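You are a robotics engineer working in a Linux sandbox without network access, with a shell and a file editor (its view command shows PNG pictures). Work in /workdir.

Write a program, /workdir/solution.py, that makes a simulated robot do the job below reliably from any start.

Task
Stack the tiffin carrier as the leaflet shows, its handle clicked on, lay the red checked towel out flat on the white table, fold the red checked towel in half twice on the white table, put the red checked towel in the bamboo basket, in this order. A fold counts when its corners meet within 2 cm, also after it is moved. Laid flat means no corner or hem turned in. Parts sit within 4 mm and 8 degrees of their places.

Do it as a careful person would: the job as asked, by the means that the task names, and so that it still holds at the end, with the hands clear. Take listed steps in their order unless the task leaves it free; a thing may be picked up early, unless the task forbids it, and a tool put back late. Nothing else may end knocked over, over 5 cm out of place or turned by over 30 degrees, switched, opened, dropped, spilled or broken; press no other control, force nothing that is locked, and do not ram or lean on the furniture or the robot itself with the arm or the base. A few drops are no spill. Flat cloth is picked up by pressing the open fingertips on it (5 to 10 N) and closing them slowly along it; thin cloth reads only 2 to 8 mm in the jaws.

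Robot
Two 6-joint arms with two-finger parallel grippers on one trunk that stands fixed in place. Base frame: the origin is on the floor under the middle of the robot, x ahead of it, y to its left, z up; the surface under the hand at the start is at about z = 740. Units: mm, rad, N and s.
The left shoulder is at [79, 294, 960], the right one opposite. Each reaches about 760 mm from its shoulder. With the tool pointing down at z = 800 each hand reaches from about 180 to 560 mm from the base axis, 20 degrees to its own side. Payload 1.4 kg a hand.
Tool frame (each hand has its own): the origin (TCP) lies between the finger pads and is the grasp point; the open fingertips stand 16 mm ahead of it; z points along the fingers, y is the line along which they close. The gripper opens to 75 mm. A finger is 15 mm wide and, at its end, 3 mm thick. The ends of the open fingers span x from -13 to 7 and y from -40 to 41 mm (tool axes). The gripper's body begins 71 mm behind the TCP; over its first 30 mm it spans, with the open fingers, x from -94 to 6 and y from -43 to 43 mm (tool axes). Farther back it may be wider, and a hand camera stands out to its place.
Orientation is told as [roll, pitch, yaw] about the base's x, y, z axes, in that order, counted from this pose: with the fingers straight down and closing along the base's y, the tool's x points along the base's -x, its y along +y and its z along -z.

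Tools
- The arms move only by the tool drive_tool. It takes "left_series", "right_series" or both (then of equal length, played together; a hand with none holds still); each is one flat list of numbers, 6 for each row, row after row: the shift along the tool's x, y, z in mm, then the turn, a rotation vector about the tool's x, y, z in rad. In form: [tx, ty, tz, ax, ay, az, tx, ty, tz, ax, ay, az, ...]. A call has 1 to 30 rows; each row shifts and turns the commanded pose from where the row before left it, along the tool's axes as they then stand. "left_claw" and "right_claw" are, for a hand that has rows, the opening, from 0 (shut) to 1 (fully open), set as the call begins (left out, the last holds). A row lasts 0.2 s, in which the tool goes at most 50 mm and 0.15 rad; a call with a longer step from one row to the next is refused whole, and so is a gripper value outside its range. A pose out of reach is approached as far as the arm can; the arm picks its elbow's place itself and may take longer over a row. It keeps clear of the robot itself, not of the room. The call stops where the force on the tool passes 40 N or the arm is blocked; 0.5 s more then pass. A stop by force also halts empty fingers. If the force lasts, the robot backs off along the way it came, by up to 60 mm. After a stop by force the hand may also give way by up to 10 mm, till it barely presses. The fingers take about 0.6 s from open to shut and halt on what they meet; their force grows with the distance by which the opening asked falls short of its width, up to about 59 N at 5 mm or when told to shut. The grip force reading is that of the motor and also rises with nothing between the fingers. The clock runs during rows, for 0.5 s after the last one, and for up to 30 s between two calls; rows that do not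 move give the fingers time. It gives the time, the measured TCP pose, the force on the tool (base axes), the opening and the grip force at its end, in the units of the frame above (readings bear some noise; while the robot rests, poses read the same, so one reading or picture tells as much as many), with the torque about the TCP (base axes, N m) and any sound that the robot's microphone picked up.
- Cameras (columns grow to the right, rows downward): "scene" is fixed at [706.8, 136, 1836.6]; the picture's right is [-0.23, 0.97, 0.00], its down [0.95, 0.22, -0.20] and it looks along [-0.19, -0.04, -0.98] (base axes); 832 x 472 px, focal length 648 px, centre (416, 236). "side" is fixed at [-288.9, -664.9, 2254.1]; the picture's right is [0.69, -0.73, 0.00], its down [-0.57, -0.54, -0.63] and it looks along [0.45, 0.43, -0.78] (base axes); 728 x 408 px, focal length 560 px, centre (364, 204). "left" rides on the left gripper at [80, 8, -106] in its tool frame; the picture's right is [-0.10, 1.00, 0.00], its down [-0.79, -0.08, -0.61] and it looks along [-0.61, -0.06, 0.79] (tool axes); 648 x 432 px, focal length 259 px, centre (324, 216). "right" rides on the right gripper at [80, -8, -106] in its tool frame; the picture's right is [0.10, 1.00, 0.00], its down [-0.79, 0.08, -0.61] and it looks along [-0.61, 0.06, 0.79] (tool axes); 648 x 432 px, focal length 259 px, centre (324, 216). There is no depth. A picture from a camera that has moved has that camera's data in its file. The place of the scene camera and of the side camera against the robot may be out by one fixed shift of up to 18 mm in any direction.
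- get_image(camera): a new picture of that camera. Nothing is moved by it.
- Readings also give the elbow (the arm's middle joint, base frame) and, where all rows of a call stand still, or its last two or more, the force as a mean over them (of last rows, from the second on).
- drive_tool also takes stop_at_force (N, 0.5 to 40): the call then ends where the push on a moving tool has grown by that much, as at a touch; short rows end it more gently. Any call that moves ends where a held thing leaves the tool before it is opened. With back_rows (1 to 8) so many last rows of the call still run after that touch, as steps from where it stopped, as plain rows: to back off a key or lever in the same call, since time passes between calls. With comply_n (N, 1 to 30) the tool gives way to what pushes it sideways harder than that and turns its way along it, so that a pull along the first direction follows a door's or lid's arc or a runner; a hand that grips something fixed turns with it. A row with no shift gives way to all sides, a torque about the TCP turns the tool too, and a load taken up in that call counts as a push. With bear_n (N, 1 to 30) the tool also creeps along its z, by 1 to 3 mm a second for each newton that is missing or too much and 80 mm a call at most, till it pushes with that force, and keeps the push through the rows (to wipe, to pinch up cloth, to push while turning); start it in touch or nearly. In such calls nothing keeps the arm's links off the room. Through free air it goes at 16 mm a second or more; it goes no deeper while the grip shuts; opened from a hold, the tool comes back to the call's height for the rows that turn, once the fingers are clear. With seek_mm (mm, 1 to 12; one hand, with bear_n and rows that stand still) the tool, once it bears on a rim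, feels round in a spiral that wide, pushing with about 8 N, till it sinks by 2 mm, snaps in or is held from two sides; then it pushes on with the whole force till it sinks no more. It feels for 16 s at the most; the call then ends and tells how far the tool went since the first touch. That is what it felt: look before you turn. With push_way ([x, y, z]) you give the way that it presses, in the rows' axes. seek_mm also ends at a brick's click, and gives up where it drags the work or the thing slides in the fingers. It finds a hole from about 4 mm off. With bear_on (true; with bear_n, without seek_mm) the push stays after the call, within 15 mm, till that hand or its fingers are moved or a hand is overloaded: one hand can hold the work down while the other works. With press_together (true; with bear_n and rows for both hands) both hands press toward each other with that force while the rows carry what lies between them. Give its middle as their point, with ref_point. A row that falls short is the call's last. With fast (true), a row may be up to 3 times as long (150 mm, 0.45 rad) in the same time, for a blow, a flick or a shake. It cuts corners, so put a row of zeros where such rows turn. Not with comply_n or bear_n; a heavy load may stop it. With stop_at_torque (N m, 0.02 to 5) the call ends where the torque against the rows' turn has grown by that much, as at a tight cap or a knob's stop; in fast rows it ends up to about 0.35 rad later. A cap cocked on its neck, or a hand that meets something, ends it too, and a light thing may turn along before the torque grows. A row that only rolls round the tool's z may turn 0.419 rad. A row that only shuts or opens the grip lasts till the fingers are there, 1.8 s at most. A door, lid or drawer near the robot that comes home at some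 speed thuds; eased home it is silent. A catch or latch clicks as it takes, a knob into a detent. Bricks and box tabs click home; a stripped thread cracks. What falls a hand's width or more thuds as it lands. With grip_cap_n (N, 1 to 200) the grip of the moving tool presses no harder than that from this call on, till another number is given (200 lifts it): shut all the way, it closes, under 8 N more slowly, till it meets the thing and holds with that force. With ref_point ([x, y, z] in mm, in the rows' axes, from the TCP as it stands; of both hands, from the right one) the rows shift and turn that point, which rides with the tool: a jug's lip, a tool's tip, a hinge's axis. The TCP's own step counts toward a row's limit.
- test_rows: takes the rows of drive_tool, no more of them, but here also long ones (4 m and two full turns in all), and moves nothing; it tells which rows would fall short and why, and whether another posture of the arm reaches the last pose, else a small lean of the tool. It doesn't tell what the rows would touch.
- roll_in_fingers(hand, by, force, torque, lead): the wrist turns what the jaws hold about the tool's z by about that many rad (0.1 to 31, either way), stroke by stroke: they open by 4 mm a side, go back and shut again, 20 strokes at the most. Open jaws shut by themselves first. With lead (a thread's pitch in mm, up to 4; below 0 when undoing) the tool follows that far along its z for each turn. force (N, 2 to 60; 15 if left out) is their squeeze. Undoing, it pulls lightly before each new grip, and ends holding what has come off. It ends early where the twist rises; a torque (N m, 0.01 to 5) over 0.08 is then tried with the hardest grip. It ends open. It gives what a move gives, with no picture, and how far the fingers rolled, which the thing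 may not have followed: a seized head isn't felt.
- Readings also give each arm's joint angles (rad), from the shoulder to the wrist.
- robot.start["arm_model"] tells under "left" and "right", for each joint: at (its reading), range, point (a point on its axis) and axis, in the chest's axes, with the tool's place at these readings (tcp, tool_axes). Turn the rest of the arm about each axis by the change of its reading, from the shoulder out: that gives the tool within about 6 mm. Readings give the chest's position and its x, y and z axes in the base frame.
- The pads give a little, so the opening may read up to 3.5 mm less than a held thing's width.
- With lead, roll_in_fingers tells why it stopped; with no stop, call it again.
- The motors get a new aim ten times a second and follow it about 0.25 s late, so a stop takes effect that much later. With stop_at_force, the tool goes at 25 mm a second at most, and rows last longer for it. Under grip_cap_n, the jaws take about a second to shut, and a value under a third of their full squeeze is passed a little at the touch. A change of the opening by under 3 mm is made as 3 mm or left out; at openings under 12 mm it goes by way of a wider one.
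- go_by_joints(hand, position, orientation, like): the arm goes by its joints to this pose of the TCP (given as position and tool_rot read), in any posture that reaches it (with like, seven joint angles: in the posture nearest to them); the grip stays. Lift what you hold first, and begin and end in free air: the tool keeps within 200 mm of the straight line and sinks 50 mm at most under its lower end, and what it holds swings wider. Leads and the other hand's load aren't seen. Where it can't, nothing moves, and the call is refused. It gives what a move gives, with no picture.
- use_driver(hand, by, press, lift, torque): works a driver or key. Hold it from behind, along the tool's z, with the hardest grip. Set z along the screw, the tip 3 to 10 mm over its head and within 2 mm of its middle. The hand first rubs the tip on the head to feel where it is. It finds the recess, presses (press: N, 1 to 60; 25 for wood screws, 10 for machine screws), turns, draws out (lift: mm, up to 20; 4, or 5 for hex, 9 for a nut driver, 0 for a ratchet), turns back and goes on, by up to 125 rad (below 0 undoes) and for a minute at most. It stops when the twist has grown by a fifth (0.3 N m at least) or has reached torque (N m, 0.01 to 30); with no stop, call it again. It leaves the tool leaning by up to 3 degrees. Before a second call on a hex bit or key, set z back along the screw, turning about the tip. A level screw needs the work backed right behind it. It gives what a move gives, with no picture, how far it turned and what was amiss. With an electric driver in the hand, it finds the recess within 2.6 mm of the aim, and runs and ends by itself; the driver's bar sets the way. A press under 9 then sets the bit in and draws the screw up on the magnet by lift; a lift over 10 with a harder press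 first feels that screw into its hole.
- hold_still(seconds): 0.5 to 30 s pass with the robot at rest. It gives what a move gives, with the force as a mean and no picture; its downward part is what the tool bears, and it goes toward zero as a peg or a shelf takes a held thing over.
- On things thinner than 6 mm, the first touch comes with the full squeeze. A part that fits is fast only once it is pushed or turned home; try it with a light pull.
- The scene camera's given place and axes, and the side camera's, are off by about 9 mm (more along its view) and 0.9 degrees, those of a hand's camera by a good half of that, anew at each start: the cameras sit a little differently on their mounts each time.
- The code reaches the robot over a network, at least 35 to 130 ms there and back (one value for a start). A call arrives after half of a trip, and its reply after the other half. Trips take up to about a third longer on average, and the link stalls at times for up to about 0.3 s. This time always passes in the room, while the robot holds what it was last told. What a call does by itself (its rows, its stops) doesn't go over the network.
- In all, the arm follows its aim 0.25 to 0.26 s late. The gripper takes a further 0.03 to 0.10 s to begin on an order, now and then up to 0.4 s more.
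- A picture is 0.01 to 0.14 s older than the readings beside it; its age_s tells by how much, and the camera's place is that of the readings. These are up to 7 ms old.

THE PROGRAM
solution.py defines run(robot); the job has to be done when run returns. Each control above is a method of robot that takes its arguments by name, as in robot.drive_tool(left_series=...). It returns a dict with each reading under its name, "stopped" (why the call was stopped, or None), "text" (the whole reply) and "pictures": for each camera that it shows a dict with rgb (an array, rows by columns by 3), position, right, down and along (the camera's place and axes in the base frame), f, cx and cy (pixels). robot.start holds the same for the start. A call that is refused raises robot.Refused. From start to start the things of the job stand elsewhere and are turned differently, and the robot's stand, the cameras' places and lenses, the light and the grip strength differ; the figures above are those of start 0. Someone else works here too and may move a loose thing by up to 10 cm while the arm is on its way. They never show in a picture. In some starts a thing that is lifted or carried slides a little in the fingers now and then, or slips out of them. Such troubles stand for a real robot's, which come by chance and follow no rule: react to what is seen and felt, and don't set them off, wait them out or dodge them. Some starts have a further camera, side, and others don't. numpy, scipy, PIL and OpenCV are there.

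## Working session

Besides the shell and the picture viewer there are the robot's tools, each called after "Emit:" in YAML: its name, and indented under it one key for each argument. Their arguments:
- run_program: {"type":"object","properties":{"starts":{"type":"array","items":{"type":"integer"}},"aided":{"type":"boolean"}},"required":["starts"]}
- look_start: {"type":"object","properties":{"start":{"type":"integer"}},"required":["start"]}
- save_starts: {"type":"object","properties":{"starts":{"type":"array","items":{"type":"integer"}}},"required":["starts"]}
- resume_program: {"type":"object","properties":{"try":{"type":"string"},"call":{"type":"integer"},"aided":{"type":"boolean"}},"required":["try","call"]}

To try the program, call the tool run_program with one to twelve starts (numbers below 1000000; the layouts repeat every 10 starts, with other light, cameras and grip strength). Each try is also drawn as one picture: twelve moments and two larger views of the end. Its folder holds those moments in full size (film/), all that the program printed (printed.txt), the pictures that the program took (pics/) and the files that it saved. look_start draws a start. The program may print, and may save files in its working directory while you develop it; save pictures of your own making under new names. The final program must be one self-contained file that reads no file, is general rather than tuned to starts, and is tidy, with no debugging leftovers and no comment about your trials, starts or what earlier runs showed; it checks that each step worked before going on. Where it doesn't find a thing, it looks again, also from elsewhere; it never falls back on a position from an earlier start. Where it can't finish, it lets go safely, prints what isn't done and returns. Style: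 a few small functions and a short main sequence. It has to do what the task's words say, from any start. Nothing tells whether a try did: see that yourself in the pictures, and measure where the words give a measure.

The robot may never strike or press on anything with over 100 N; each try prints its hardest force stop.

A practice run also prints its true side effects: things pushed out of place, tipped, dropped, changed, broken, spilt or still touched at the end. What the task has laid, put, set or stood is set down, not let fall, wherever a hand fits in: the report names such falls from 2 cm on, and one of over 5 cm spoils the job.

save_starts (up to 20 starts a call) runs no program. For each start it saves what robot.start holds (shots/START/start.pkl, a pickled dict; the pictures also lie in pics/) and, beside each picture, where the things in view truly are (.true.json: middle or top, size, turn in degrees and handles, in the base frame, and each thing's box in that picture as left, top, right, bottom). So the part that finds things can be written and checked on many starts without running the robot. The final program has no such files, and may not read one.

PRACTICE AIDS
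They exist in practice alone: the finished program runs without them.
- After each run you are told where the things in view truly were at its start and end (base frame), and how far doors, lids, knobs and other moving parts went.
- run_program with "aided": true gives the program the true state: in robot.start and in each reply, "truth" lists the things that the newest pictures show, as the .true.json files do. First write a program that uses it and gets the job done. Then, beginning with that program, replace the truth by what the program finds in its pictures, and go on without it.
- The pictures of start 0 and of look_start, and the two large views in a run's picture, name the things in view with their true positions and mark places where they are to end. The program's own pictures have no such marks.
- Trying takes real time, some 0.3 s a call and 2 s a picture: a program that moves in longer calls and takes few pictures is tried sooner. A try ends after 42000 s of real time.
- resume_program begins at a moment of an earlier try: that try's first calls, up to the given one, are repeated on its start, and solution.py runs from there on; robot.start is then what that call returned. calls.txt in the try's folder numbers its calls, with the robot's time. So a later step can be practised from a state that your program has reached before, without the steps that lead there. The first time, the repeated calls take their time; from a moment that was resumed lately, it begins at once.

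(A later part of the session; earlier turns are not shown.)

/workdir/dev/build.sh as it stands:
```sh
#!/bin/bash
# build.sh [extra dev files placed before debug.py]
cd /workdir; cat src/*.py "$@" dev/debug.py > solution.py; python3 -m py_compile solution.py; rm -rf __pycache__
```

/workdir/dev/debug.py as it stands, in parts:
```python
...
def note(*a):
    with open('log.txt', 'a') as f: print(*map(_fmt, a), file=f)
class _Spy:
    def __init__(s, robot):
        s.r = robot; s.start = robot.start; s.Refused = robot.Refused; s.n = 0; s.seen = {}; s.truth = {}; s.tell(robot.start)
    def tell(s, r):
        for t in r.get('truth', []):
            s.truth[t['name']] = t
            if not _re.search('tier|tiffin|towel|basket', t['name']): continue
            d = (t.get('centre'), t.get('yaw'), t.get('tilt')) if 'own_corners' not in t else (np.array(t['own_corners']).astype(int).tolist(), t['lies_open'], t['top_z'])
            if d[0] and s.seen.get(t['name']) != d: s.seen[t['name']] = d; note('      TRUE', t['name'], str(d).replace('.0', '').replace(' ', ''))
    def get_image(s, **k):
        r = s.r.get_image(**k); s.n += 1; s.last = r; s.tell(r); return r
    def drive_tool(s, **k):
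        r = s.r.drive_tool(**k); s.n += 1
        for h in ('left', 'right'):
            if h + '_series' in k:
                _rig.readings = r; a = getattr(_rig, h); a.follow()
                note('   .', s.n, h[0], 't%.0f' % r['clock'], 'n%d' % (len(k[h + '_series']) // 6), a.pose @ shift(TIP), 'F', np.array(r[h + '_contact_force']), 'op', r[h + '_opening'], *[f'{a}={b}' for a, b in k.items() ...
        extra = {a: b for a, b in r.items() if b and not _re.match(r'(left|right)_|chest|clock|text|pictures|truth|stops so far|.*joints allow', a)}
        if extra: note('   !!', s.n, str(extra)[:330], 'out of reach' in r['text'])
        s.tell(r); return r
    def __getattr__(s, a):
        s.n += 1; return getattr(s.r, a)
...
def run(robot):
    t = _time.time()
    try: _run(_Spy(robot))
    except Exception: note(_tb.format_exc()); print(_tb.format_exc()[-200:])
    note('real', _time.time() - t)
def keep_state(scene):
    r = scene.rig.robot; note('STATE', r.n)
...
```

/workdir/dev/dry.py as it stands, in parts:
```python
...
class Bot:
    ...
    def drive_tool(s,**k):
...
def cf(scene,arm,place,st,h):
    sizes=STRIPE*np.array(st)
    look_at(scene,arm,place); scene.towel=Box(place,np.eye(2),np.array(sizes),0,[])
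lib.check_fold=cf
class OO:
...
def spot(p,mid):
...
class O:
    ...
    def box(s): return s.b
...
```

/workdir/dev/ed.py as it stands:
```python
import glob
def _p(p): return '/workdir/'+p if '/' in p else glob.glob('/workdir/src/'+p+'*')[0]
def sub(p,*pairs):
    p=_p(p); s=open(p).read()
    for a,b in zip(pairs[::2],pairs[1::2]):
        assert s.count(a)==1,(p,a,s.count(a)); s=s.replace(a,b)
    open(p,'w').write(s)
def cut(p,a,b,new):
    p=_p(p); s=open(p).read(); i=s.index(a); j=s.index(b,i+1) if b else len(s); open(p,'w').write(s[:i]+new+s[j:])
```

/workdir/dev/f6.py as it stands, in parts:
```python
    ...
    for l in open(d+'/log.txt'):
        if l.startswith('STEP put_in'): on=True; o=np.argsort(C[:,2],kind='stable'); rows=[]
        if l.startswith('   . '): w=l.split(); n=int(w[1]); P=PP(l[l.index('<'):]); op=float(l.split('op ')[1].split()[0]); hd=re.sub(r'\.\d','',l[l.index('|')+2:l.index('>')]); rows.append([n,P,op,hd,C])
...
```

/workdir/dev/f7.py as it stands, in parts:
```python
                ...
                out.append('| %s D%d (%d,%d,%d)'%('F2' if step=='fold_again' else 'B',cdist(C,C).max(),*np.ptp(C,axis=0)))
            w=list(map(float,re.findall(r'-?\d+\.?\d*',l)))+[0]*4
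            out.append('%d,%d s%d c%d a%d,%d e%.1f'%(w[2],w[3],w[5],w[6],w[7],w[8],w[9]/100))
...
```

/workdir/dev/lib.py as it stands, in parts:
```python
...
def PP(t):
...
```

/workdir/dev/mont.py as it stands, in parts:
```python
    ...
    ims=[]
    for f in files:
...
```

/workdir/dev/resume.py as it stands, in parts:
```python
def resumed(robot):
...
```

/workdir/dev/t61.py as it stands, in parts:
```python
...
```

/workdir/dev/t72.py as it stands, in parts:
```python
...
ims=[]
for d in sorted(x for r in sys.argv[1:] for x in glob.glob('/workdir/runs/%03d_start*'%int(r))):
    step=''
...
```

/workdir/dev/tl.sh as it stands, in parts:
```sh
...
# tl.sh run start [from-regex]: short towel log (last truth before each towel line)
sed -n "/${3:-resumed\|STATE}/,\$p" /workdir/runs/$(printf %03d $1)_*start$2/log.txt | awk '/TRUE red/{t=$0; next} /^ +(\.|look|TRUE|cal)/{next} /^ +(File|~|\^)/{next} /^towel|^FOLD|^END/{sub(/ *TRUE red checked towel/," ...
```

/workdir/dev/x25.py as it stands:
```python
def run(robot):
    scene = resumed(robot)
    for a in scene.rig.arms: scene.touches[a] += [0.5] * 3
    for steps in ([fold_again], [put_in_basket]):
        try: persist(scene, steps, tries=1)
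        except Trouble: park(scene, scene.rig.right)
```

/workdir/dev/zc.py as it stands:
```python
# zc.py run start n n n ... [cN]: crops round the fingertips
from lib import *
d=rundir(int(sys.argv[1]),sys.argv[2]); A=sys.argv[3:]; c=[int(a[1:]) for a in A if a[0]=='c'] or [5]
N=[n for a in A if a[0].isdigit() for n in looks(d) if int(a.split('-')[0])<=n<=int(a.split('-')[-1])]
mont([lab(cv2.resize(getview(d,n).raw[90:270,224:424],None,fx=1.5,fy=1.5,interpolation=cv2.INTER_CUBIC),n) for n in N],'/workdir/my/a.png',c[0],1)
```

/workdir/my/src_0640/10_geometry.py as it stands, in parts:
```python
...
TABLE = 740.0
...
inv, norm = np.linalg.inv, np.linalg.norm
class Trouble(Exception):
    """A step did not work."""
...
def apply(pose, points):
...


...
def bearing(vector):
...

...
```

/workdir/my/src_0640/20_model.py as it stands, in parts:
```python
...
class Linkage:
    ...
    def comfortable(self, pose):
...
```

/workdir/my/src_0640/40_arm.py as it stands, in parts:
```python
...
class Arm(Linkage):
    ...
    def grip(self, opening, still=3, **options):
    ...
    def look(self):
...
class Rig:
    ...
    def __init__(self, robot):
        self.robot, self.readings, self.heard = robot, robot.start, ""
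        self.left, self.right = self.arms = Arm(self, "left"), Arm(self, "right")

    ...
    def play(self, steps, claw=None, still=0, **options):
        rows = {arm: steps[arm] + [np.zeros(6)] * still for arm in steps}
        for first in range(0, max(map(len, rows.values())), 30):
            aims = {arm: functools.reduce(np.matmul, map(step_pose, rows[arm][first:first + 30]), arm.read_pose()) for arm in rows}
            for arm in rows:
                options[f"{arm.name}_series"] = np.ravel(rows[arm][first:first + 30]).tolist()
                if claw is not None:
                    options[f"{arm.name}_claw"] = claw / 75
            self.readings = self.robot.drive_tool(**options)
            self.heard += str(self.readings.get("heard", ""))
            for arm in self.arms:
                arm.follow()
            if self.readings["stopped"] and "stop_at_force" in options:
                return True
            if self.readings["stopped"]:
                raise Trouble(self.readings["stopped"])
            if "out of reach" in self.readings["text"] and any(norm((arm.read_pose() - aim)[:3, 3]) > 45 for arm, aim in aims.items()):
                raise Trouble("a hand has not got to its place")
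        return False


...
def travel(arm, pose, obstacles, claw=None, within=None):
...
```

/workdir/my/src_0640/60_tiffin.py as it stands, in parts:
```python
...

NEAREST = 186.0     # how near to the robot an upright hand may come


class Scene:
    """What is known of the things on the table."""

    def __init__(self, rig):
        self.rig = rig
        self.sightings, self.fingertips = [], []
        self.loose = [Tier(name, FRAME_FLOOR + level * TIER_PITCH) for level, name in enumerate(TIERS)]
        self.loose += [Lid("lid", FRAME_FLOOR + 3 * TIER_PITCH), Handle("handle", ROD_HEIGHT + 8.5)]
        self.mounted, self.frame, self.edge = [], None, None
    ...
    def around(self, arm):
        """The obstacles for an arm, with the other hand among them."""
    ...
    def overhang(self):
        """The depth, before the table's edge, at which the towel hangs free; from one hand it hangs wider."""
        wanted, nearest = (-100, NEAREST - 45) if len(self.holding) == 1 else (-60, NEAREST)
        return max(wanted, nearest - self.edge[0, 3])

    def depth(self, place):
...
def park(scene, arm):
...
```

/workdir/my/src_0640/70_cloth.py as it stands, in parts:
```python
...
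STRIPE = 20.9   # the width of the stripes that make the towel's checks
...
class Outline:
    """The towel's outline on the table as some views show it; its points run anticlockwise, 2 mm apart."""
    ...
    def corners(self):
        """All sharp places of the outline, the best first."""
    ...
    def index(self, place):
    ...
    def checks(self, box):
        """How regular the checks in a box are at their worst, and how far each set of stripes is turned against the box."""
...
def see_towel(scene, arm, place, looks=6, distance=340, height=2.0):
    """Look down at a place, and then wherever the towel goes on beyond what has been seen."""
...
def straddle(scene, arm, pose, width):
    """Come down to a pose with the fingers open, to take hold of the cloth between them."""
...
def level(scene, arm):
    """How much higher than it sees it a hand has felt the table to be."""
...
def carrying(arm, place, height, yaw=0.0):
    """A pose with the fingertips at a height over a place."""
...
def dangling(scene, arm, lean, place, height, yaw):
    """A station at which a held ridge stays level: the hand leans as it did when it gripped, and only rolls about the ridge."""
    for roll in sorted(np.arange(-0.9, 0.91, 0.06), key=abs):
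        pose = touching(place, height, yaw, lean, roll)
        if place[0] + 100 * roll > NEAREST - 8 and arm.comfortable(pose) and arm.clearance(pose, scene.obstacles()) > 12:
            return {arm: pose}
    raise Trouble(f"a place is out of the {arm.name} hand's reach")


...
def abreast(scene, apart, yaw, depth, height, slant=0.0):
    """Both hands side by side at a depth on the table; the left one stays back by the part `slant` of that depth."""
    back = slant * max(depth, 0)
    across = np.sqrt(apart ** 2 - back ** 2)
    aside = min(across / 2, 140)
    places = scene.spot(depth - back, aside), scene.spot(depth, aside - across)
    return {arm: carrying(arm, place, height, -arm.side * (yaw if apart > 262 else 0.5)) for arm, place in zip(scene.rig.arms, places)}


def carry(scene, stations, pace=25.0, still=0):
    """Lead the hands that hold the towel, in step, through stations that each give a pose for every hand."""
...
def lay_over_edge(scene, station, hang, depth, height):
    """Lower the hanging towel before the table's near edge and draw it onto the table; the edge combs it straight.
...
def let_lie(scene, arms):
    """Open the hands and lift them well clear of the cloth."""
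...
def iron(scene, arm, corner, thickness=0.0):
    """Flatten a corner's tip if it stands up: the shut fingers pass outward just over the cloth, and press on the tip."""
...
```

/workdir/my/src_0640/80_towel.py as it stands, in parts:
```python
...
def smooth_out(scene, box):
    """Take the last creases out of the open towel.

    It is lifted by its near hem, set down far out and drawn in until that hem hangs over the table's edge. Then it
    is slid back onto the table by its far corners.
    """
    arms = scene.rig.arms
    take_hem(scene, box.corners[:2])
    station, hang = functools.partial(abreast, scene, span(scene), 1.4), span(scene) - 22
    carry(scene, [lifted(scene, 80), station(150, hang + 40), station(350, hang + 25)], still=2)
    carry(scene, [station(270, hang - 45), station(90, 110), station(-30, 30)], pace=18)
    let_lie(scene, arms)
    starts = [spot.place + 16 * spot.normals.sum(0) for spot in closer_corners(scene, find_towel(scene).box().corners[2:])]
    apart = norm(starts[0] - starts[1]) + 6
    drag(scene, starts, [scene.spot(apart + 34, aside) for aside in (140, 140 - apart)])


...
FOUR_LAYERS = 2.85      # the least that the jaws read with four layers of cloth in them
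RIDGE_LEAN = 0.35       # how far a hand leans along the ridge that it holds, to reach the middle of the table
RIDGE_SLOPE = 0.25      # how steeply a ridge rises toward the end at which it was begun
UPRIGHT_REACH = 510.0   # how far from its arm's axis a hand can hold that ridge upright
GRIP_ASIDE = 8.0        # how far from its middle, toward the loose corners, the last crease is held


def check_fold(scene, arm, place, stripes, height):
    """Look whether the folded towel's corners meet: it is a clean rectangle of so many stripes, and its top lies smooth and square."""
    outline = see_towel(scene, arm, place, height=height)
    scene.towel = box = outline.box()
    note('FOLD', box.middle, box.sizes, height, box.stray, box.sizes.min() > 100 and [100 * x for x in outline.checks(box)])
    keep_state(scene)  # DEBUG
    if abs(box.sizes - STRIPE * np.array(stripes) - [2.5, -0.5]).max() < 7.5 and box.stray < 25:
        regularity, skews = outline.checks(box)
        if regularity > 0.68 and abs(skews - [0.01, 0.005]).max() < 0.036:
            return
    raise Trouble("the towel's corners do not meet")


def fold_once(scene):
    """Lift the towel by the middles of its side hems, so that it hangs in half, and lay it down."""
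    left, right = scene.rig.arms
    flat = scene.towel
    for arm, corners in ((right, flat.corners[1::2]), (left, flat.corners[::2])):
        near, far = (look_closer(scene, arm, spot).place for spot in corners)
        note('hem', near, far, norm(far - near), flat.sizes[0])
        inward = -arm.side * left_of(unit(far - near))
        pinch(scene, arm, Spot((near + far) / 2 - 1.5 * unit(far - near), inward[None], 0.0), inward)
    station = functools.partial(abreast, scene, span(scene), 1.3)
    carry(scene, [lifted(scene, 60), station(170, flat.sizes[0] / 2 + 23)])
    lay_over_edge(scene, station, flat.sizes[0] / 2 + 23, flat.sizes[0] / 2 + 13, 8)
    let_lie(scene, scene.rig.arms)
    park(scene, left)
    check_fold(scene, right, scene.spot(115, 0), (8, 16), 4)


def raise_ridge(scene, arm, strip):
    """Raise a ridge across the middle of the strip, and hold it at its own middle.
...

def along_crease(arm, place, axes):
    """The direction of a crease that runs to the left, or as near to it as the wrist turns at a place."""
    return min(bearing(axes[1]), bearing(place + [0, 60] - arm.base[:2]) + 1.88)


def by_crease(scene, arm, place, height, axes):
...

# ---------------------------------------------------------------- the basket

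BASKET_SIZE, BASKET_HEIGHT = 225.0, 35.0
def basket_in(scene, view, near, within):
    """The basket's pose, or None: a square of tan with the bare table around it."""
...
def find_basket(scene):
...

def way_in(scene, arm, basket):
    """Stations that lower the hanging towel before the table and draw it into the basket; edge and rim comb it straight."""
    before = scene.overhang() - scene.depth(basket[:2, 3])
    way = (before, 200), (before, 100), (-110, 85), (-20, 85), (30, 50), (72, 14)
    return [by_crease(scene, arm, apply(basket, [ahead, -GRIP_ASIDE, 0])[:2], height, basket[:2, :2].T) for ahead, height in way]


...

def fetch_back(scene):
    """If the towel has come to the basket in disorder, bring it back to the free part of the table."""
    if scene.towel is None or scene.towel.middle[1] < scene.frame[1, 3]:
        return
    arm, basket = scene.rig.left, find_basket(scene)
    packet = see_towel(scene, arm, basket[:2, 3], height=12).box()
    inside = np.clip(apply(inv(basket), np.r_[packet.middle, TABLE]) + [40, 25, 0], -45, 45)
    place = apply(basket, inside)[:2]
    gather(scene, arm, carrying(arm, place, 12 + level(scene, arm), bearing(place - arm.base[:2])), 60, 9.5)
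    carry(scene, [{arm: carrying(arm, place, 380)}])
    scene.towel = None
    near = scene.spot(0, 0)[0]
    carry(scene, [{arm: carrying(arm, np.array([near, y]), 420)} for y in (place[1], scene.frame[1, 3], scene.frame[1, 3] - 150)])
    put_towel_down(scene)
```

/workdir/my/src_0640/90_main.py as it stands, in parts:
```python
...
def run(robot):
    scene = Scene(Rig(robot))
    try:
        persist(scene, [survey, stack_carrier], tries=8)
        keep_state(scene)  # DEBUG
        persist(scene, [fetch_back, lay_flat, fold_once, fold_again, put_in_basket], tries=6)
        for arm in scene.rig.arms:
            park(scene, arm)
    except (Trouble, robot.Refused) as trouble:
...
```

View /workdir/runs/071_start106/film.png

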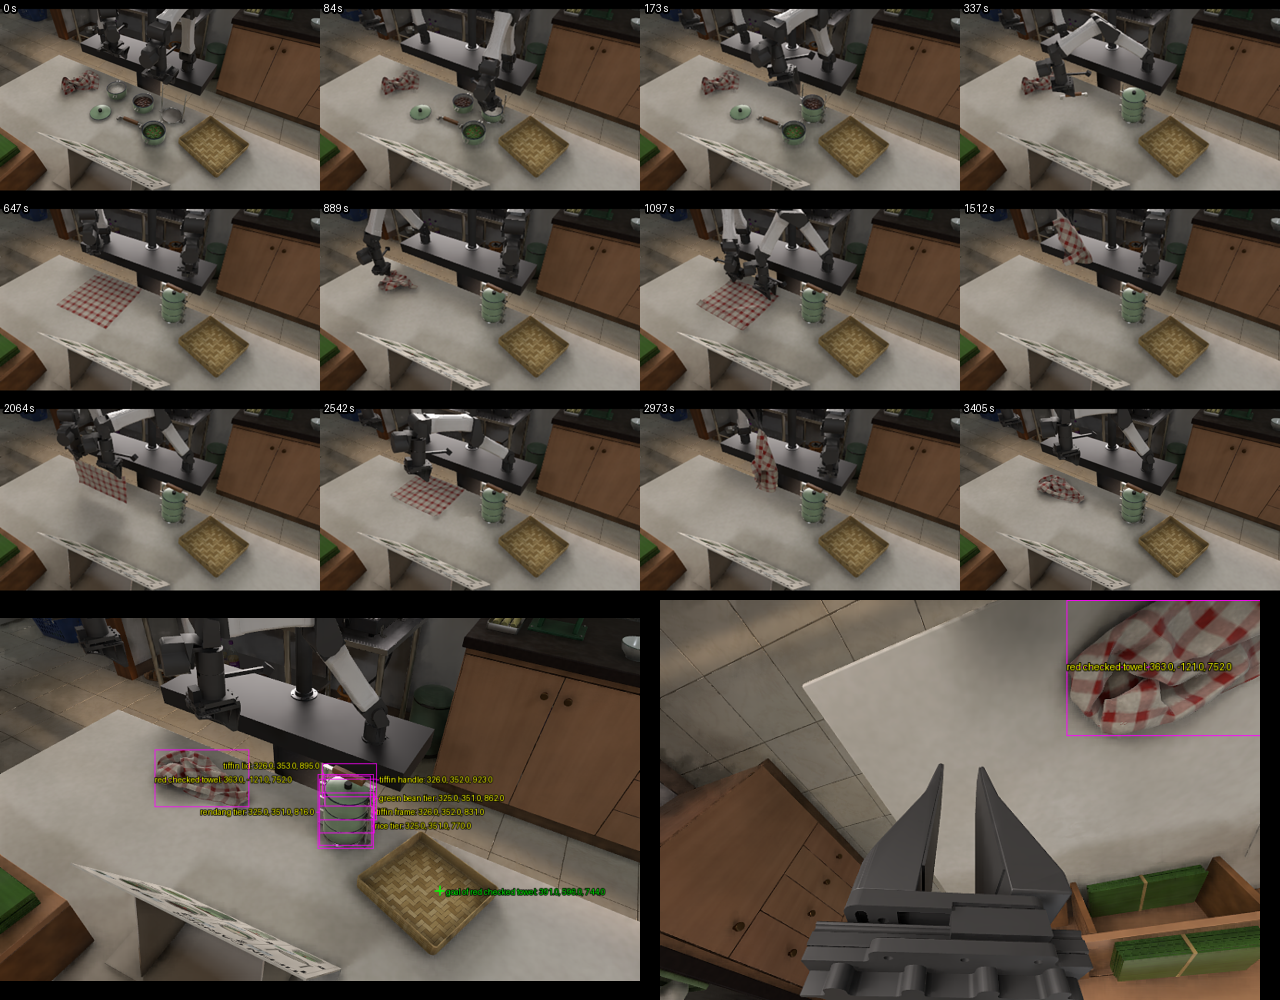

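```bash
cd /workdir/runs; f(){ echo "== $1 $2"; grep -v "look" 071_start$1/log.txt | grep -B$3 -A$4 "!! $2 " | sed 's/hand out of reach, approached as far as the arm can//; s/F \[[^]]*\]//; s/      TRUE red checked towel//' | cut -c1-150; }; f 101 1357 8 0; f 104 2022 8 0; f 106 1554 9 0; f 104 658 4 3; f 106 1969 4 4; f 106 2105 4 3
```

```text
== 101 1357
 ([[405,43,741],[615,103,763],[599,-188,758],[410,-188,741]],0.63,777)
   . 1354 l t1974 n1 <438.2 67.8 741.3 | y-92.8 p-9.8 r-0.6>  op 7.60
 ([[417,45,741],[607,98,784],[598,-186,758],[410,-188,741]],0.6,785)
   . 1355 l t1975 n4 <439.2 68.1 742.5 | y-92.7 p-9.6 r-0.5>  op 2.80
 ([[418,45,741],[606,98,784],[598,-186,758],[410,-188,741]],0.6,785)
gather left <441.2 66.4 759.7 | y-93.0 p-9.2 r0.0> 46.00 2.80 1356
   . 1357 l t1977 n19 <441.9 70.6 805.6 | y-93.5 p-2.8 r0.1>  op 2.80
   . 1357 r t1977 n19 <425.4 -172.1 811.2 | y89.6 p-0.1 r-0.0>  op 2.80
   !! 1357 {'left ': 'row 3 (row 3: the arm would meet the other arm; short by 3.0 mm and 0.0 rad)'} True
== 104 2022
 ([[337,-186,741],[399,32,742],[563,104,741],[571,-192,754]],0.6,781)
   . 2017 l t2765 n4 <401.6 50.9 740.8 | y-102.3 p-13.9 r0.2>  op 45.60
   . 2019 l t2767 n1 <404.0 49.4 741.1 | y-102.3 p-14.3 r0.7>  op 2.50
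 ([[337,-185,741],[405,27,749],[540,99,741],[571,-191,753]],0.57,782)
   . 2020 l t2768 n4 <404.7 49.8 742.2 | y-102.2 p-14.3 r0.6>  op 2.50
gather left <402.2 49.9 759.5 | y-102.3 p-13.8 r0.0> 46.00 2.50 2021
   . 2022 l t2770 n21 <402.8 52.9 797.9 | y-101.7 p-4.7 r-0.6>  op 2.50
   . 2022 r t2770 n21 <349.4 -169.2 816.2 | y77.2 p0.3 r0.4>  op 2.20
   !! 2022 {'left ': 'row 4 (row 4: the arm would meet the other arm; short by 16.0 mm and 0.035 rad)'} True
== 106 1554
span 263.42
   . 1552 l t2268 n4 <368.2 102.1 1085.2 | y-29.4 p-22.5 r-2.4>  op 2.20
   . 1552 r t2268 n4 <366.1 -158.4 1088.5 | y29.5 p-23.5 r-1.0>  op 2.50
 ([[357,-167,1068],[430,-70,828],[396,-75,1034],[375,87,1068]],0.15,1114)
   . 1553 l t2271 n12 <182.9 101.9 1085.0 | y-62.5 p-20.9 r1.8>  op 2.20
   . 1553 r t2271 n12 <188.8 -160.9 1087.1 | y63.9 p-25.7 r-7.8>  op 2.50
 ([[187,-175,1065],[222,-68,822],[197,-59,1006],[200,96,1065]],0.15,1111)
   . 1554 l t2274 n29 <186.1 100.8 919.4 | y-63.0 p-1.0 r0.2>  op 2.20
   . 1554 r t2274 n29 <188.3 -163.2 912.4 | y63.0 p-0.5 r-0.8>  op 2.50
   !! 1554 {'left ': 'row 9 (row 9: the arm would meet the other arm; short by 5.0 mm and 0.017 rad)'} True
== 104 658
   . 656 r t864 n8 <357.6 -102.2 942.5 | y32.9 p2.8 r-0.5>  op 0.00
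 ([[354,-88,741],[544,136,741],[392,-101,741],[657,-200,741]],0.48,772)
towel 657 ([349.1,-85.8] 0.84) ([674.2,-175.1] 0.06)
   . 658 r t865 n3 <382.0 -64.3 861.2 | y34.9 p7.4 r0.0>  op 0.00
   !! 658 {'right ': 'row 3 (row 3: the arm would meet the other arm; short by 15.0 mm and 0.017 rad)'} True
close 659 ([347.6,-86.1] 0.83) ([669.8,-177.0] 0.00)
   . 660 r t867 n4 <380.7 -84.6 784.4 | y51.0 p0.7 r0.1>  op 45.60
   . 661 r t868 n2 <385.3 -84.7 757.1 | y50.8 p-0.4 r-0.2>  op 45.60
== 106 1969
 ([[487,131,741],[352,-112,742],[585,-267,760],[315,-82,741]],0.48,766)
   . 1967 r t2901 n8 <307.9 -99.6 943.9 | y38.2 p3.1 r-0.3>  op 0.00
towel 1968 ([592.1,-264.7] 0.81) ([310.4,-78.9] 0.79) ([610.4,-225.0] 0.00)
   . 1969 r t2903 n3 <341.6 -61.0 871.0 | y39.0 p8.6 r0.1>  op 0.00
   !! 1969 {'right ': 'row 3 (row 3: the arm would meet the other arm; short by 27.0 mm and 0.035 rad)'} True
 ([[488,136,741],[352,-111,742],[585,-266,761],[316,-82,741]],0.48,764)
close 1970 ([310.3,-77.7] 0.73)
   . 1971 r t2904 n3 <341.9 -78.1 783.4 | y50.9 p1.1 r0.1>  op 46.40
   . 1972 r t2905 n2 <350.4 -81.7 758.5 | y50.7 p-0.6 r-0.2>  op 46.40
== 106 2105
   . 2103 r t3129 n7 <308.5 -100.1 942.2 | y38.4 p3.2 r-0.3>  op 0.00
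 ([[439,-104,744],[524,123,741],[306,-35,741],[546,-234,766]],0.61,767)
towel 2104 ([298.8,-30.4] 0.84) ([556.5,-233.5] 0.00)
   . 2105 r t3131 n4 <327.8 -24.8 867.6 | y44.2 p7.4 r-0.1>  op 0.00
   !! 2105 {'right ': 'row 4 (row 4: the arm would meet the other arm; short by 25.0 mm and 0.035 rad)'} True
 ([[441,-99,745],[525,128,741],[307,-30,741],[546,-230,766]],0.61,767)
 ([[441,-99,745],[525,128,741],[307,-30,741],[546,-229,766]],0.61,767)
close 2106 ([298.8,-25.3] 0.83) ([617.4,-152.3] 0.00)
```

```bash
cd /workdir/runs; awk '/^   \. /{n=$2} n>=1728 && n<=1745' 071_start102/log.txt | sed 's/F \[[^]]*\]//; s/      TRUE red checked towel//' | cut -c1-130; grep -h "^crease" 071*/log.txt | awk '{printf "%s ", $2}'; cd ../dev; python3 t61.py 71 | cut -c1-330
```

```text
   . 1728 l t2354 n2 <494.9 27.4 760.6 | y81.9 p-0.1 r-0.1>  op 45.80
   . 1729 l t2355 n3 <492.7 26.0 746.7 | y81.5 p-0.1 r0.4>  op 45.80
   . 1730 l t2356 n1 <492.7 26.0 744.2 | y81.5 p-0.0 r0.2>  op 45.80
   . 1731 l t2356 n1 <492.3 26.0 746.3 | y81.5 p-0.1 r0.4>  op 45.80
   . 1732 l t2357 n1 <494.1 25.0 749.9 | y81.3 p0.0 r0.0>  op 45.80
   look 1733 left
   . 1734 l t2358 n1 <493.7 25.2 748.9 | y81.3 p0.0 r0.0>  op 19.80
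 ([[341,-51,741],[340,-46,743],[355,-52,747],[350,-48,741]],0.26,762)
   . 1735 l t2364 n1 <494.3 24.8 751.3 | y81.3 p0.1 r-0.3>  op 2.90
 ([[345,-50,741],[344,-45,743],[363,-50,748],[353,-48,741]],0.26,768)
   look 1736 left
took 2.90 1736
   . 1737 l t2368 n17 <406.5 64.5 939.1 | y80.6 p0.0 r-0.0>  op 2.90
 ([[422,34,768],[407,29,769],[391,4,801],[433,52,771]],0.1,955)
 ([[421,37,768],[406,30,769],[391,3,801],[433,53,771]],0.1,955)
   look 1738 left
   . 1739 l t2373 n20 <221.3 418.4 940.9 | y99.0 p0.3 r0.4>  op 2.90
 ([[249,388,772],[235,379,773],[220,378,798],[255,409,774]],09,958)
 ([[250,385,773],[237,377,774],[221,377,798],[256,406,774]],09,958)
   look 1740 left
basket 0.42 <474.0 470.0 740.0 | y5.4 p0.0 r0.0>
   . 1741 l t2374 n3 <224.1 421.0 940.2 | y98.9 p0.0 r-0.0>  op 2.90
 ([[252,402,770],[240,391,771],[226,385,797],[259,418,773]],09,957)
   . 1742 l t2380 n27 <553.6 475.6 761.7 | y98.6 p-0.7 r-7.1>  op 2.90
 ([[425,420,745],[440,373,745],[458,372,745],[414,458,746]],0.22,778)
   look 1743 left
   . 1744 l t2381 n1 <555.2 474.3 760.2 | y98.8 p-0.5 r-7.2>  op 19.80
 ([[424,420,745],[439,372,745],[457,370,745],[413,458,746]],0.23,775)
   . 1745 l t2383 n6 <555.5 474.2 864.9 | y99.0 p-0.9 r-9.1>  op 19.80
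 ([[422,420,745],[437,372,745],[456,368,745],[412,459,746]],0.23,784)
0.63 -2.30 -1.86 -1.46 -8.20 -2.84 2.72 2.08 1.43 2.47 -1.17 2.82 0.26 -1.09 3.10 0.63 -1.12 -1.88 2.13 0.30 8.85 6.11 6.72 5.92 9.59 2.20 -0.82 -2.19 -1.91 -4.06 -4.04 -2.60 -3.34 0.94 -1.63 0.17 -7.98 71:100 A357 D273 H277>292 s11 s4 [336.6,334.9]
71:101 A293 A332 D348 ! A338 A316 H226>230 s38 A330 D249 H274>293 s9 s18 H287>297 s9 s3 [334.4,333.4]
71:102 A343 D233 H227>266 s18 s18 H270>254 s22 s5 [334.7,335.7]
71:103 ! A352 A394 A377 D239 A413 D304 H281>290 s8 s8 [335.9,343.2]
71:104 A296 H279>294 s4 s4 [334.3,334.0]
71:105 A342 H290>297 s13 s7 H258>268 s17 s8 [338.1,331.2]
71:106 A304 D245 H280>289 s4 s3 [335.5,335.5]
71:107 A330 A360 D265 H249>274 s16 s15 H284>290 s17 s5 [333.2,334.0]
071:98 A355 D257 H277>300 s24 s6 [335.3,332.7]
071:99 A311 A375 D250 H280>293 s14 s17 H284>293 s4 s4 [336.2,334.7]
```

```bash
cd /workdir/dev; cat > f11.py <<'E'
# catches: heights while straddling, roll, opening, movement of the corners
from lib import *
for d in sorted(x for r in sys.argv[1:] for x in glob.glob('/workdir/runs/%03d_start*'%int(r))):
    Z=None
    for l in open(d+'/log.txt'):
        if 'TRUE red' in l: C=np.array(eval(l[l.index('(')+1:l.index(']]')+2]))
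        if l.startswith('crease'): Z=[]; C0=C; cr=l.split()[1]
        if l.startswith('   . ') and Z is not None: h=l.split()[2]; n=l.split()[1]; P=PP(l[l.index('<'):]); Z.append('%.0f'%(P[2,3]-740)); r=re.search(r' r(-?[\d.]+)>',l)[1]
        if l.startswith('took') and Z:
            o=np.argsort(-C0[:,2]); print(d[-3:],n,h,'r'+r,'x%d'%P[0,3],'z',*Z[1:],'op',l.split()[1][:3],'moved',(C-C0)[o,0]); Z=None
E
python3 f11.py 71
```

```text
100 1332 r r-14.5 x482 z 22 10 8 12 op 2.9 moved [10 14 13 13]
100 1385 l r-0.5 x507 z 25 19 13 8 7 8 8 8 12 15 17 op 2.3 moved [2 1 2 1]
100 1402 l r0.1 x511 z 19 9 10 10 op 3.0 moved [4 5 4 5]
101 1049 r r-14.2 x472 z 23 10 10 7 7 op 3.2 moved [23  9  8  9]
101 1705 r r-10.9 x468 z 22 12 10 10 8 12 op 3.4 moved [34 15 23 19]
101 3020 r r-14.3 x477 z 21 10 10 11 8 9 op 3.0 moved [27 11 11 12]
101 3541 r r-14.0 x479 z 21 10 7 8 op 0.0 moved [16 15 15 15]
101 3564 r r-16.9 x492 z 17 11 11 10 11 10 10 10 10 9 6 3 op 0.0 moved [21 20 21 21]
101 3588 r r-20.5 x511 z 21 14 13 12 12 11 11 10 10 10 10 5 2 op 0.0 moved [24 24 23 23]
102 812 r r-10.5 x469 z 25 15 24 20 13 9 7 9 op 3.5 moved [42  6  5  5]
102 1232 r r-10.6 x467 z 23 10 10 11 op 2.9 moved [20 17  6 -2]
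102 1687 r r-10.3 x471 z 21 10 8 10 op 3.2 moved [23 11 11 10]
102 1735 l r-0.3 x494 z 21 7 4 6 10 9 11 op 2.9 moved [8 4 4 3]
102 2329 r r-13.9 x465 z 24 21 10 10 10 op 1.9 moved [-1 -1  0  1]
102 2352 r r-15.7 x473 z 18 10 10 10 10 10 10 10 9 9 6 7 op 2.2 moved [9 6 6 6]
102 2375 r r-17.1 x481 z 17 10 10 10 10 9 9 9 8 8 6 6 op 2.2 moved [15 13 13 12]
102 2398 r r-13.2 x475 z 17 8 8 8 8 8 8 8 7 7 5 6 op 1.9 moved [8 8 8 9]
102 2851 r r-7.1 x467 z 22 8 8 10 op 3.8 moved [27  7  7  7]
103 900 r r-17.4 x505 z 24 17 16 16 16 16 16 16 16 15 12 11 op 3.4 moved [22 23 21 21]
103 944 l r-6.2 x548 z 22 9 10 9 op 0.0 moved [2 0 1 0]
103 961 l r-7.2 x556 z 20 9 7 14 op 2.2 moved [13 13 12 12]
103 984 l r-14.8 x582 z 19 10 10 10 10 10 10 10 9 10 7 11 op 2.2 moved [29 30 29 28]
103 1007 l r-17.2 x594 z 20 12 11 11 11 10 10 10 10 10 6 5 op 3.4 moved [12 12 12 12]
105 705 r r-10.8 x452 z 20 13 13 14 9 10 6 7 9 op 3.1 moved [1 2 1 1]
105 754 l r0.1 x461 z 22 12 9 9 9 9 9 op 3.1 moved [1 1 1 1]
107 821 r r-10.6 x466 z 20 9 8 10 op 3.0 moved [7 8 8 9]
107 867 l r0.3 x483 z 21 10 8 9 op 3.6 moved [1 1 1 1]
t98 594 r r-13.8 x456 z 24 14 18 17 15 12 12 11 10 10 op 3.0 moved [15 12 19 18]
t98 641 l r0.3 x485 z 23 19 9 7 9 op 4.2 moved [6 5 4 6]
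t98 1372 r r-14.6 x462 z 22 11 12 12 op 3.0 moved [5 6 6 4]
t98 1877 r r-18.3 x474 z 23 13 12 12 12 15 op 2.7 moved [14 16 16 16]
t98 1927 l r0.2 x493 z 19 7 5 4 6 9 9 op 3.0 moved [1 1 1 1]
t99 945 r r-17.4 x487 z 18 11 11 11 8 10 op 3.4 moved [7 4 7 4]
t99 1655 r r-14.7 x478 z 25 18 10 10 13 op 2.7 moved [9 8 7 7]
t99 2025 r r-14.3 x480 z 24 9 7 13 op 2.7 moved [14 16 16 15]
t99 2072 l r0.1 x496 z 35 20 10 10 10 op 3.0 moved [-3 -3 -3 -3]
```

```bash
cd /workdir/dev; cat > e.py <<'E'
from ed import *
sub('40_arm','''        self.left, self.right = self.arms =''','''        self.nearest = 186.0        # how near to the trunk an upright hand may come
        self.left, self.right = self.arms =''',
'''                raise Trouble("a hand has not got to its place")''','''                self.nearest += 7 * ("robot's body" in self.readings["text"])
                raise Trouble("a hand has not got to its place")''')
sub('60_tiffin','''NEAREST = 186.0     # how near to the robot an upright hand may come


class Scene''','class Scene',
'''        wanted, nearest = (-100, NEAREST - 45) if len(self.holding) == 1 else (-60, NEAREST)
        return max(wanted, nearest - self.edge[0, 3])''','''        wanted, by_rolling = (-100, 32) if len(self.holding) == 1 else (-60, 0)
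        return max(wanted, self.rig.nearest - by_rolling - self.edge[0, 3])''')
sub('70_cloth','''        if place[0] + 100 * roll > NEAREST - 8 and arm.comfortable(pose)''','''        clear_of_trunk = height > 170 or place[0] + 90 * roll > scene.rig.nearest
        if clear_of_trunk and arm.comfortable(pose)''',
'''    return {arm: carrying(arm, place, height, -arm.side * (yaw if apart > 262 else 0.5)) for''','''    yaw = min(yaw, np.interp(apart, (230, 268, 280), (0.45, 0.9, 1.4)))     # turned farther, the wrists would meet
    return {arm: carrying(arm, place, height, -arm.side * yaw) for''')
cut('80_towel','def check_fold(','def fold_once','''def corners_meet(scene, arm, place, stripes, height):
    """Whether the folded towel is a clean rectangle of so many stripes, with its top lying smooth and square."""
    outline = see_towel(scene, arm, place, height=height)
    scene.towel = box = outline.box()
    note('FOLD', box.middle, box.sizes, height, box.stray, box.sizes.min() > 100 and [100 * x for x in outline.checks(box)])
    keep_state(scene)  # DEBUG
    if not (abs(box.sizes - STRIPE * np.array(stripes) - [2.5, -0.5]).max() < 7.5 and box.stray < 25):
        return False
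    regularity, skews = outline.checks(box)
    return regularity > 0.68 and abs(skews - [0.01, 0.005]).max() < 0.036


''')
sub('80_towel','''    check_fold(scene, right, scene.spot(115, 0), (8, 16), 4)
''','''    if not corners_meet(scene, right, scene.spot(115, 0), (8, 16), 4):
        raise Trouble("the corners of the first fold do not meet")
''','''UPRIGHT_REACH = 510.0   # how far from its arm's axis a hand can hold that ridge upright
''','''HANG = 188.0            # how high the towel is held to hang free in quarters
''','station(90, 110), station(-30, 30)]','station(90, 110), station(max(scene.overhang() + 16, -30), 30)]')
cut('80_towel','def along_crease(','# ---------------------------------------------------------------- the basket','''def by_crease(scene, place, height, along):
    """A station of the left hand with its fingers in line with a crease, or as nearly so as its wrist turns."""
    arm = scene.rig.left
    return dangling(scene, arm, 0.0, place, height, min(bearing(along), bearing(place + [0, 60] - arm.base[:2]) + 1.88))


def find_crease(scene, near, side):
    """The place on the folded towel's last crease by which it is to be held, and the towel's axes."""
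    arm = scene.rig.left
    packet = see_towel(scene, arm, near, distance=400, height=10).box()
    place = packet.middle + [packet.sizes[0] / 2, -GRIP_ASIDE] @ packet.axes
    travel(arm, by_crease(scene, place - 13 * packet.axes[0], 75, side * packet.axes[1])[arm], scene.around(arm), claw=0)
    outline = Outline([arm.look()], scene.edge, 10)
    ahead, aside = packet.axes @ (outline.points[~outline.cut_off] - place).T
    crease = ahead[(abs(ahead) < 35) & (abs(aside) < 50)]
    if not len(crease):
        raise Trouble("the towel is not where it was")
    note('crease', np.median(crease), len(crease), np.ptp(crease))
    return place + np.median(crease) * packet.axes[0], packet.axes


def lift_by_crease(scene, near, side):
    """Lift the folded towel with the left hand, whose wrist stands to the left or right (side 1 or -1).

    The fingers catch both faces of the raised crease; a press on the towel would drag its top layer along.
    """
    arm = scene.rig.left
    for inside, height in ((13, 9.5), (10, 7.5), (8, 6), (12, 4)):
        crease, axes = find_crease(scene, near, side)
        place, along = crease - inside * axes[0], side * axes[1]
        straddle(scene, arm, by_crease(scene, place, height + level(scene, arm), along)[arm], 46)
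        arm.look()  # DEBUG
        arm.grip(20, 1)
        arm.grip(0, 1)
        note('took', arm.opening, arm.look().n)
        if arm.opening > FOUR_LAYERS - 0.2:
            way = (-15, 70), (-55, 135), (-90, HANG + 12)
            carry(scene, [by_crease(scene, place + ahead * axes[0], lift, along) for ahead, lift in way], pace=15)
            arm.look()  # DEBUG
            return
        let_lie(scene, [arm])
    raise Trouble("the fingers do not catch the folded towel")


def lay_quarters(scene, arm, lean, depth, aside):
    """Lay down the towel that hangs in quarters from one hand, with its crease at a depth. Gives where its middle lies."""
    def station(at_depth, height):
        return dangling(scene, arm, lean, scene.spot(at_depth, aside), height, -arm.side * np.pi / 2)

    lay_over_edge(scene, station, HANG, depth, 10)
    let_lie(scene, [arm])
    note('LANDED')
    return scene.spot(depth - 55, aside)


def fold_again(scene):
    """Lift the strip by a ridge across its middle, so that it hangs in half, and lay it down between the two arms.

    Hung once more from the new crease, its layers settle evenly.
    """
    (left, right), strip, lean = scene.rig.arms, scene.towel, RIDGE_LEAN - RIDGE_SLOPE
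    raise_ridge(scene, right, strip)
    carry(scene, [dangling(scene, right, lean, strip.middle, HANG, bearing(strip.axes[0]))], pace=15, still=1)
    right.look()  # DEBUG
    place = lay_quarters(scene, right, lean, 132, min(50 - scene.spot(0, 0)[1], 140))
    park(scene, right)
    for _ in range(2):
        lift_by_crease(scene, place, -1)
        place = lay_quarters(scene, left, 0.0, 146, 135)
        iron(scene, left, see_towel(scene, left, place, height=8).box().corners[1], thickness=8)
        if corners_meet(scene, left, place, (8, 8), 8):
            return
    raise Trouble("the corners of the second fold do not meet")


''')
cut('80_towel','def way_in(','def fetch_back','''def way_in(scene, basket):
    """Stations that lower the hanging towel before the table and draw it into the basket; edge and rim comb it straight."""
    before = max(-100, scene.rig.nearest - scene.edge[0, 3]) - scene.depth(basket[:2, 3])
    way = (before, 200), (before, 100), (-110, 85), (-20, 85), (30, 50), (72, 14)
    return [by_crease(scene, apply(basket, [ahead, -GRIP_ASIDE, 0])[:2], height, basket[:2, 1]) for ahead, height in way]


def put_in_basket(scene):
    """Carry the folded towel past the near side of the carrier, and lay it in the basket with the same side up."""
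    arm, basket = scene.rig.left, find_basket(scene)
    lift_by_crease(scene, scene.towel.middle, 1)
    near = max(scene.spot(-60, 0)[0], scene.rig.nearest)
    places = [np.array([near, scene.frame[1, 3] + aside]) for aside in (-90, 60)]
    carry(scene, [by_crease(scene, place, 200, (0, 1)) for place in places] + way_in(scene, basket)[:1], still=1)
    seen = basket_in(scene, arm.look(), basket[:2, 3], 115)
    if seen is not None and norm((seen - basket)[:2, 3]) > 25:
        basket = seen
    stations = way_in(scene, basket)
    carry(scene, stations[:1], pace=20, still=2)
    carry(scene, stations[1:], pace=19)
    arm.look()  # DEBUG
    let_lie(scene, [arm])
    if not corners_meet(scene, arm, basket[:2, 3], (8, 8), 12):
        raise Trouble("the towel's corners have come apart")
    if abs(apply(inv(find_basket(scene)), np.r_[scene.towel.middle, TABLE])).max() > (BASKET_SIZE - scene.towel.sizes.min()) / 2:
        raise Trouble("the towel does not lie in the basket")


''')
sub('dev/dry.py','np.array(sizes),0,[])\nlib.check_fold=cf','np.array(sizes),0,[]); return True\nlib.corners_meet=cf')
open('x25.py','w').write('''def run(robot):
    scene = resumed(robot); left = scene.rig.left
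    for a in scene.rig.arms: scene.touches[a] += [0.5] * 3
    note('STEP', 'fold_again'); fold_again(scene); place = scene.towel.middle
    for _ in range(3):
        lift_by_crease(scene, place, -1)
        place = lay_quarters(scene, left, 0.0, 146, 135)
    corners_meet(scene, left, place, (8, 8), 8)
    note('STEP', 'put_in_basket'); put_in_basket(scene)
''')
E
python3 e.py; grep -n NEAREST ../src/*; ./build.sh; python3 dry.py 2>&1 | tail -12 | cut -c1-250; ./build.sh dev/resume.py dev/x25.py
```

```text
20 330.0 [387. 261.] 178 254 375 452 489 522
21 330.0 [420. 300.] 177 252 373 451 488 521
22 330.0 [428. 251.] 178 254 376 453 489 521
13 330.0 [406. 300.] 177 252 373 451 487 520
24 280.0 [370. 300.] 176 251 371 448 484 516
25 330.0 [439. 398.] 177 251 371 449 485 515
16 230.0 [326. 352.] 177 251 369 445 481 514
27 330.0 [398. 264.] 178 254 375 452 487 520
28 330.0 [420. 350.] 177 252 372 450 487 520
29 330.0 [420. 250.] 178 254 375 451 487 520
```

```bash
cd /workdir/dev; cat > e.py <<'E'
from ed import *
sub('70_cloth','''        clear_of_trunk = height > 170 or place[0] + 90 * roll > scene.rig.nearest
        if clear_of_trunk and arm.comfortable(pose)''','''        if place[0] + 90 * roll >= scene.rig.nearest and arm.comfortable(pose)''')
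sub('dev/debug.py','''        r = s.r.drive_tool(**k); s.n += 1
''','''        if _time.time() - _T0 > CAP: raise TimeoutError('time cap')
        r = s.r.drive_tool(**k); s.n += 1
''','''class _Spy:''','''_T0, CAP = _time.time(), 6000
class _Spy:''',"print(_tb.format_exc()[-200:])","print(_tb.format_exc()[-60:])")
E
python3 e.py; ./build.sh; python3 dry.py 2>&1 | tail -12 | cut -c1-250; ./build.sh dev/resume.py dev/x25.py
```

```text
20 330.0 [387. 261.] 178 254 375 452 489 522
21 330.0 [420. 300.] 177 252 373 451 488 521
22 330.0 [428. 251.] 178 254 376 453 489 521
13 330.0 [406. 300.] 177 252 373 451 487 520
24 280.0 [370. 300.] 176 251 371 448 484 516
25 330.0 [439. 398.] 177 251 371 449 485 515
16 230.0 [326. 352.] 177 251 369 446 482 515
27 330.0 [398. 264.] 178 254 375 452 487 520
28 330.0 [420. 350.] 177 252 372 450 487 520
29 330.0 [420. 250.] 178 254 375 451 487 520
```

Emit:
resume_program:
  try: "042_start65"
  call: 554
  aided: true

```text
start 65: the program ran to its end; ended at 1064 s after 198 calls; force stops 0; side effects: none; picture: runs/072_start65/film.png
truly, at the start (base frame, mm): tiffin frame middle [416.0, 352.0, 831.0], turned -90.0 degrees; rice tier middle [466.0, 29.0, 766.0], turned 1.0 degrees; rendang tier middle [439.0, 195.0, 766.0], turned 175.0 degrees; green bean tier middle [569.0, 353.0, 766.0], turned -97.0 degrees; tiffin lid middle [642.0, 22.0, 753.0], turned 119.0 degrees; tiffin handle middle [580.0, 185.0, 749.0], turned -99.0 degrees; red checked towel middle [466.0, -245.0, 760.0], its own corners [[522.0, -164.0, 751.0], [500.0, -269.0, 741.0], [382.0, -347.0, 741.0], [472.0, -179.0, 741.0]], 20% lying open; white table top [737.0, 340.0, 740.0], turned -90.0 degrees; towel basket top [479.0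, 593.0, 744.0], turned -92.0 degrees
truly, at the end (base frame, mm): tiffin frame middle [416.0, 351.0, 831.0], turned -90.0 degrees; rice tier middle [415.0, 350.0, 770.0], turned 90.0 degrees; rendang tier middle [415.0, 350.0, 816.0], turned -89.0 degrees; green bean tier middle [415.0, 350.0, 862.0], turned -89.0 degrees; tiffin lid middle [417.0, 352.0, 895.0], turned 114.0 degrees; tiffin handle middle [416.0, 351.0, 923.0], turned 91.0 degrees; red checked towel middle [471.0, 584.0, 748.0], its own corners [[416.0, 492.0, 754.0], [382.0, 506.0, 745.0], [396.0, 501.0, 746.0], [390.0, 509.0, 747.0]], 27% lying open; white table top [737.0, 340.0, 740.0], turned -90.0 degrees; towel basket top [479.0, 593.0, 744.0], turned -92.0 degrees; bamboo basket middle [479.0, 593.0, 757.0], turned -92.0 degrees
t")
<run_path>.Trouble: the towel's corners have come apart
```

```bash
cd /workdir/dev; cat > f10.py <<'E'
# f10.py run...: fold-2 stages. Corners ordered by the strip: top (T), inner a, inner b, bottom B; offsets from T
from lib import *
for d in sorted(x for r in sys.argv[1:] for x in glob.glob('/workdir/runs/%03d_start*'%int(r))):
    step=''; out=[]; C=None; tip=None; w=0
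    def rel(): return 'D%d '%cdist(C,C).max()+' '.join('%d,%d'%tuple(C[k]-C[order[0]])[:2] for k in order[1:])+' z%d'%np.ptp(C[:,2])
    for l in open(d+'/log.txt'):
        if l.startswith('   . '): n=l.split()[1]; tip=PP(l[l.index('<'):])
        if 'TRUE red' in l: C=np.array(eval(l[l.index('(')+1:l.index(']]')+2]))
        if l.startswith('STEP put_in'): step='B'; continue
        if l.startswith('STEP') or l.startswith('TROUBLE') or l.startswith('real'):
            if out: print(*out,'X '+l[12:30] if l.startswith('TROU') else ''); out=[]
            step=l.split()[1] if l.startswith('STEP') else ''
            if step=='fold_again':
                o=np.argsort(C[:,1]); R=sorted(o[:2],key=lambda k:-C[k,2]); Lf=sorted(o[2:],key=lambda k:-C[k,2]); order=[Lf[0],Lf[1],R[1],R[0]]; out=[d.split('/')[-1].replace('_start',':')+'@'+n]; w=0
        if step in('fold_again','B'):
            if l.startswith('walk') or l.startswith('took'):
                if w and l[0]=='t': out.append(w)
                w=l[0]+l.split()[1][:3]
            if l.startswith('   look') and tip[2,3]>900 and w and C[:,2].min()>745: out.append('\n    %s H %d,%d,%d'%(w,*(C[order[1:],2]-C[order[0],2]))); w=0
            if l.startswith('LANDED'): out.append('> '+rel())
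            if l.startswith('FOLD'): v=list(map(float,re.findall(r'-?\d+\.?\d*',l)))+[0]*4; out.append(('BASKET '+rel() if step=='B' else '| D%d'%cdist(C,C).max())+' [%d,%d s%d c%d a%d,%d]'%(v[2],v[3],v[5],v[6],v[7],v[8]))
E
python3 f10.py 72; python3 f11.py 72; tail -3 ../runs/072*/log.txt | cut -c1-200
```

```text
t65 601 l r-0.3 x443 z 22 9 9 9 10 op 3.5 moved [2 0 1 2]
t65 646 l r0.1 x445 z 21 9 8 8 op 3.0 moved [25  2  1  1]
t65 667 l r-0.4 x448 z 21 9 8 13 op 2.4 moved [1 2 3 2]
t65 686 l r-0.0 x452 z 18 9 6 6 6 9 op 3.0 moved [4 4 4 4]
t65 707 l r-0.5 x448 z 21 9 9 11 op 2.7 moved [0 1 2 0]
t65 736 l r-0.2 x448 z 22 10 8 9 op 2.7 moved [-2 -1 -1 -1]
<run_path>.Trouble: the towel's corners have come apart

real 615.17Traceback (most recent call last):
  File "/workdir/dev/f10.py", line 14, in <module>
    o=np.argsort(C[:,1]); R=sorted(o[:2],key=lambda k:-C[k,2]); Lf=sorted(o[2:],key=lambda k:-C[k,2]); order=[Lf[0],Lf[1],R[1],R[0]]; out=[d.split('/')[-1].replace('_start',':')+'@'+n]; w=0
                                                                                                                                                                                      ^
NameError: name 'n' is not defined. Did you mean: 'np'?
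```

```bash
cd /workdir/dev; sed -i "s/C=None; tip=None; w=0/C=None; tip=None; w=0; n='0'/" f10.py; python3 f10.py 72; python3 zc.py 72 65 599 602 644 647 665 668 c6
```

```text
072:65@0 
    w3.8 H -4,-3,6 > D21 -1,2 2,11 9,19 z4 
    t3.5 H -7,-5,-1 > D8 -1,2 2,-2 0,3 z8 | D7 [164,166 s17 c81 a3,1] 
    t3.0 H -30,-29,-35 > D41 -32,17 -29,10 -35,21 z7 t2.4 
    t3.0 H -25,-23,-38 > D44 -27,14 -21,5 -36,25 z8 
    t2.7 H -25,-23,-38 > D36 -20,7 -14,-6 -29,16 z15 | D36 [166,163 s11 c31 a4,4] 
    t2.7 H -24,-22,-36 BASKET D37 -26,17 -20,9 -34,14 z9 [172,170 s12 c63 a10,10] 
```

View /workdir/my/a.png

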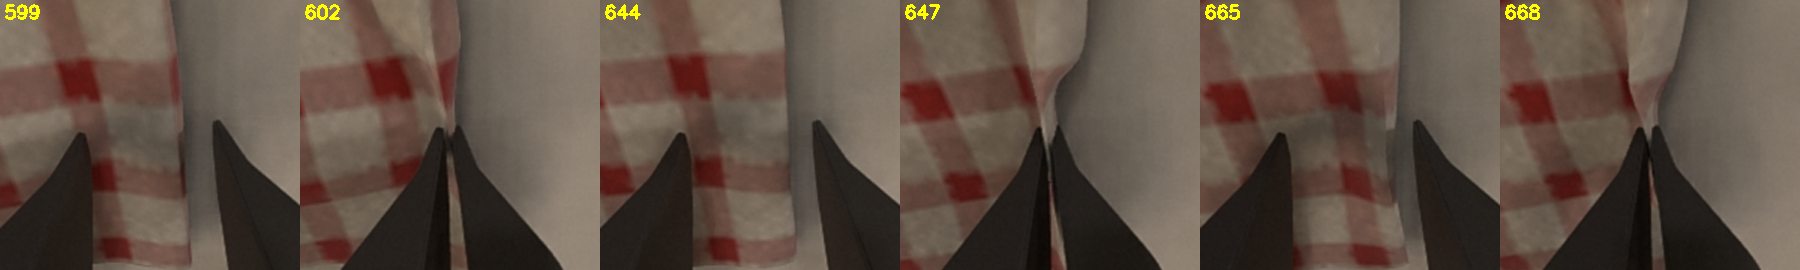

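```bash
cd /workdir/dev; cat > e.py <<'E'
from ed import *
sub('80_towel','((13, 9.5), (10, 7.5), (8, 6), (12, 4))','((13, 10.8), (13, 9.5), (11, 8), (10, 6), (12, 4))')
sub('90_main','tries=6)','tries=16)')
E
python3 e.py; ./build.sh; cp -r ../src ../my/src_1020
```

```text
(no output)
```

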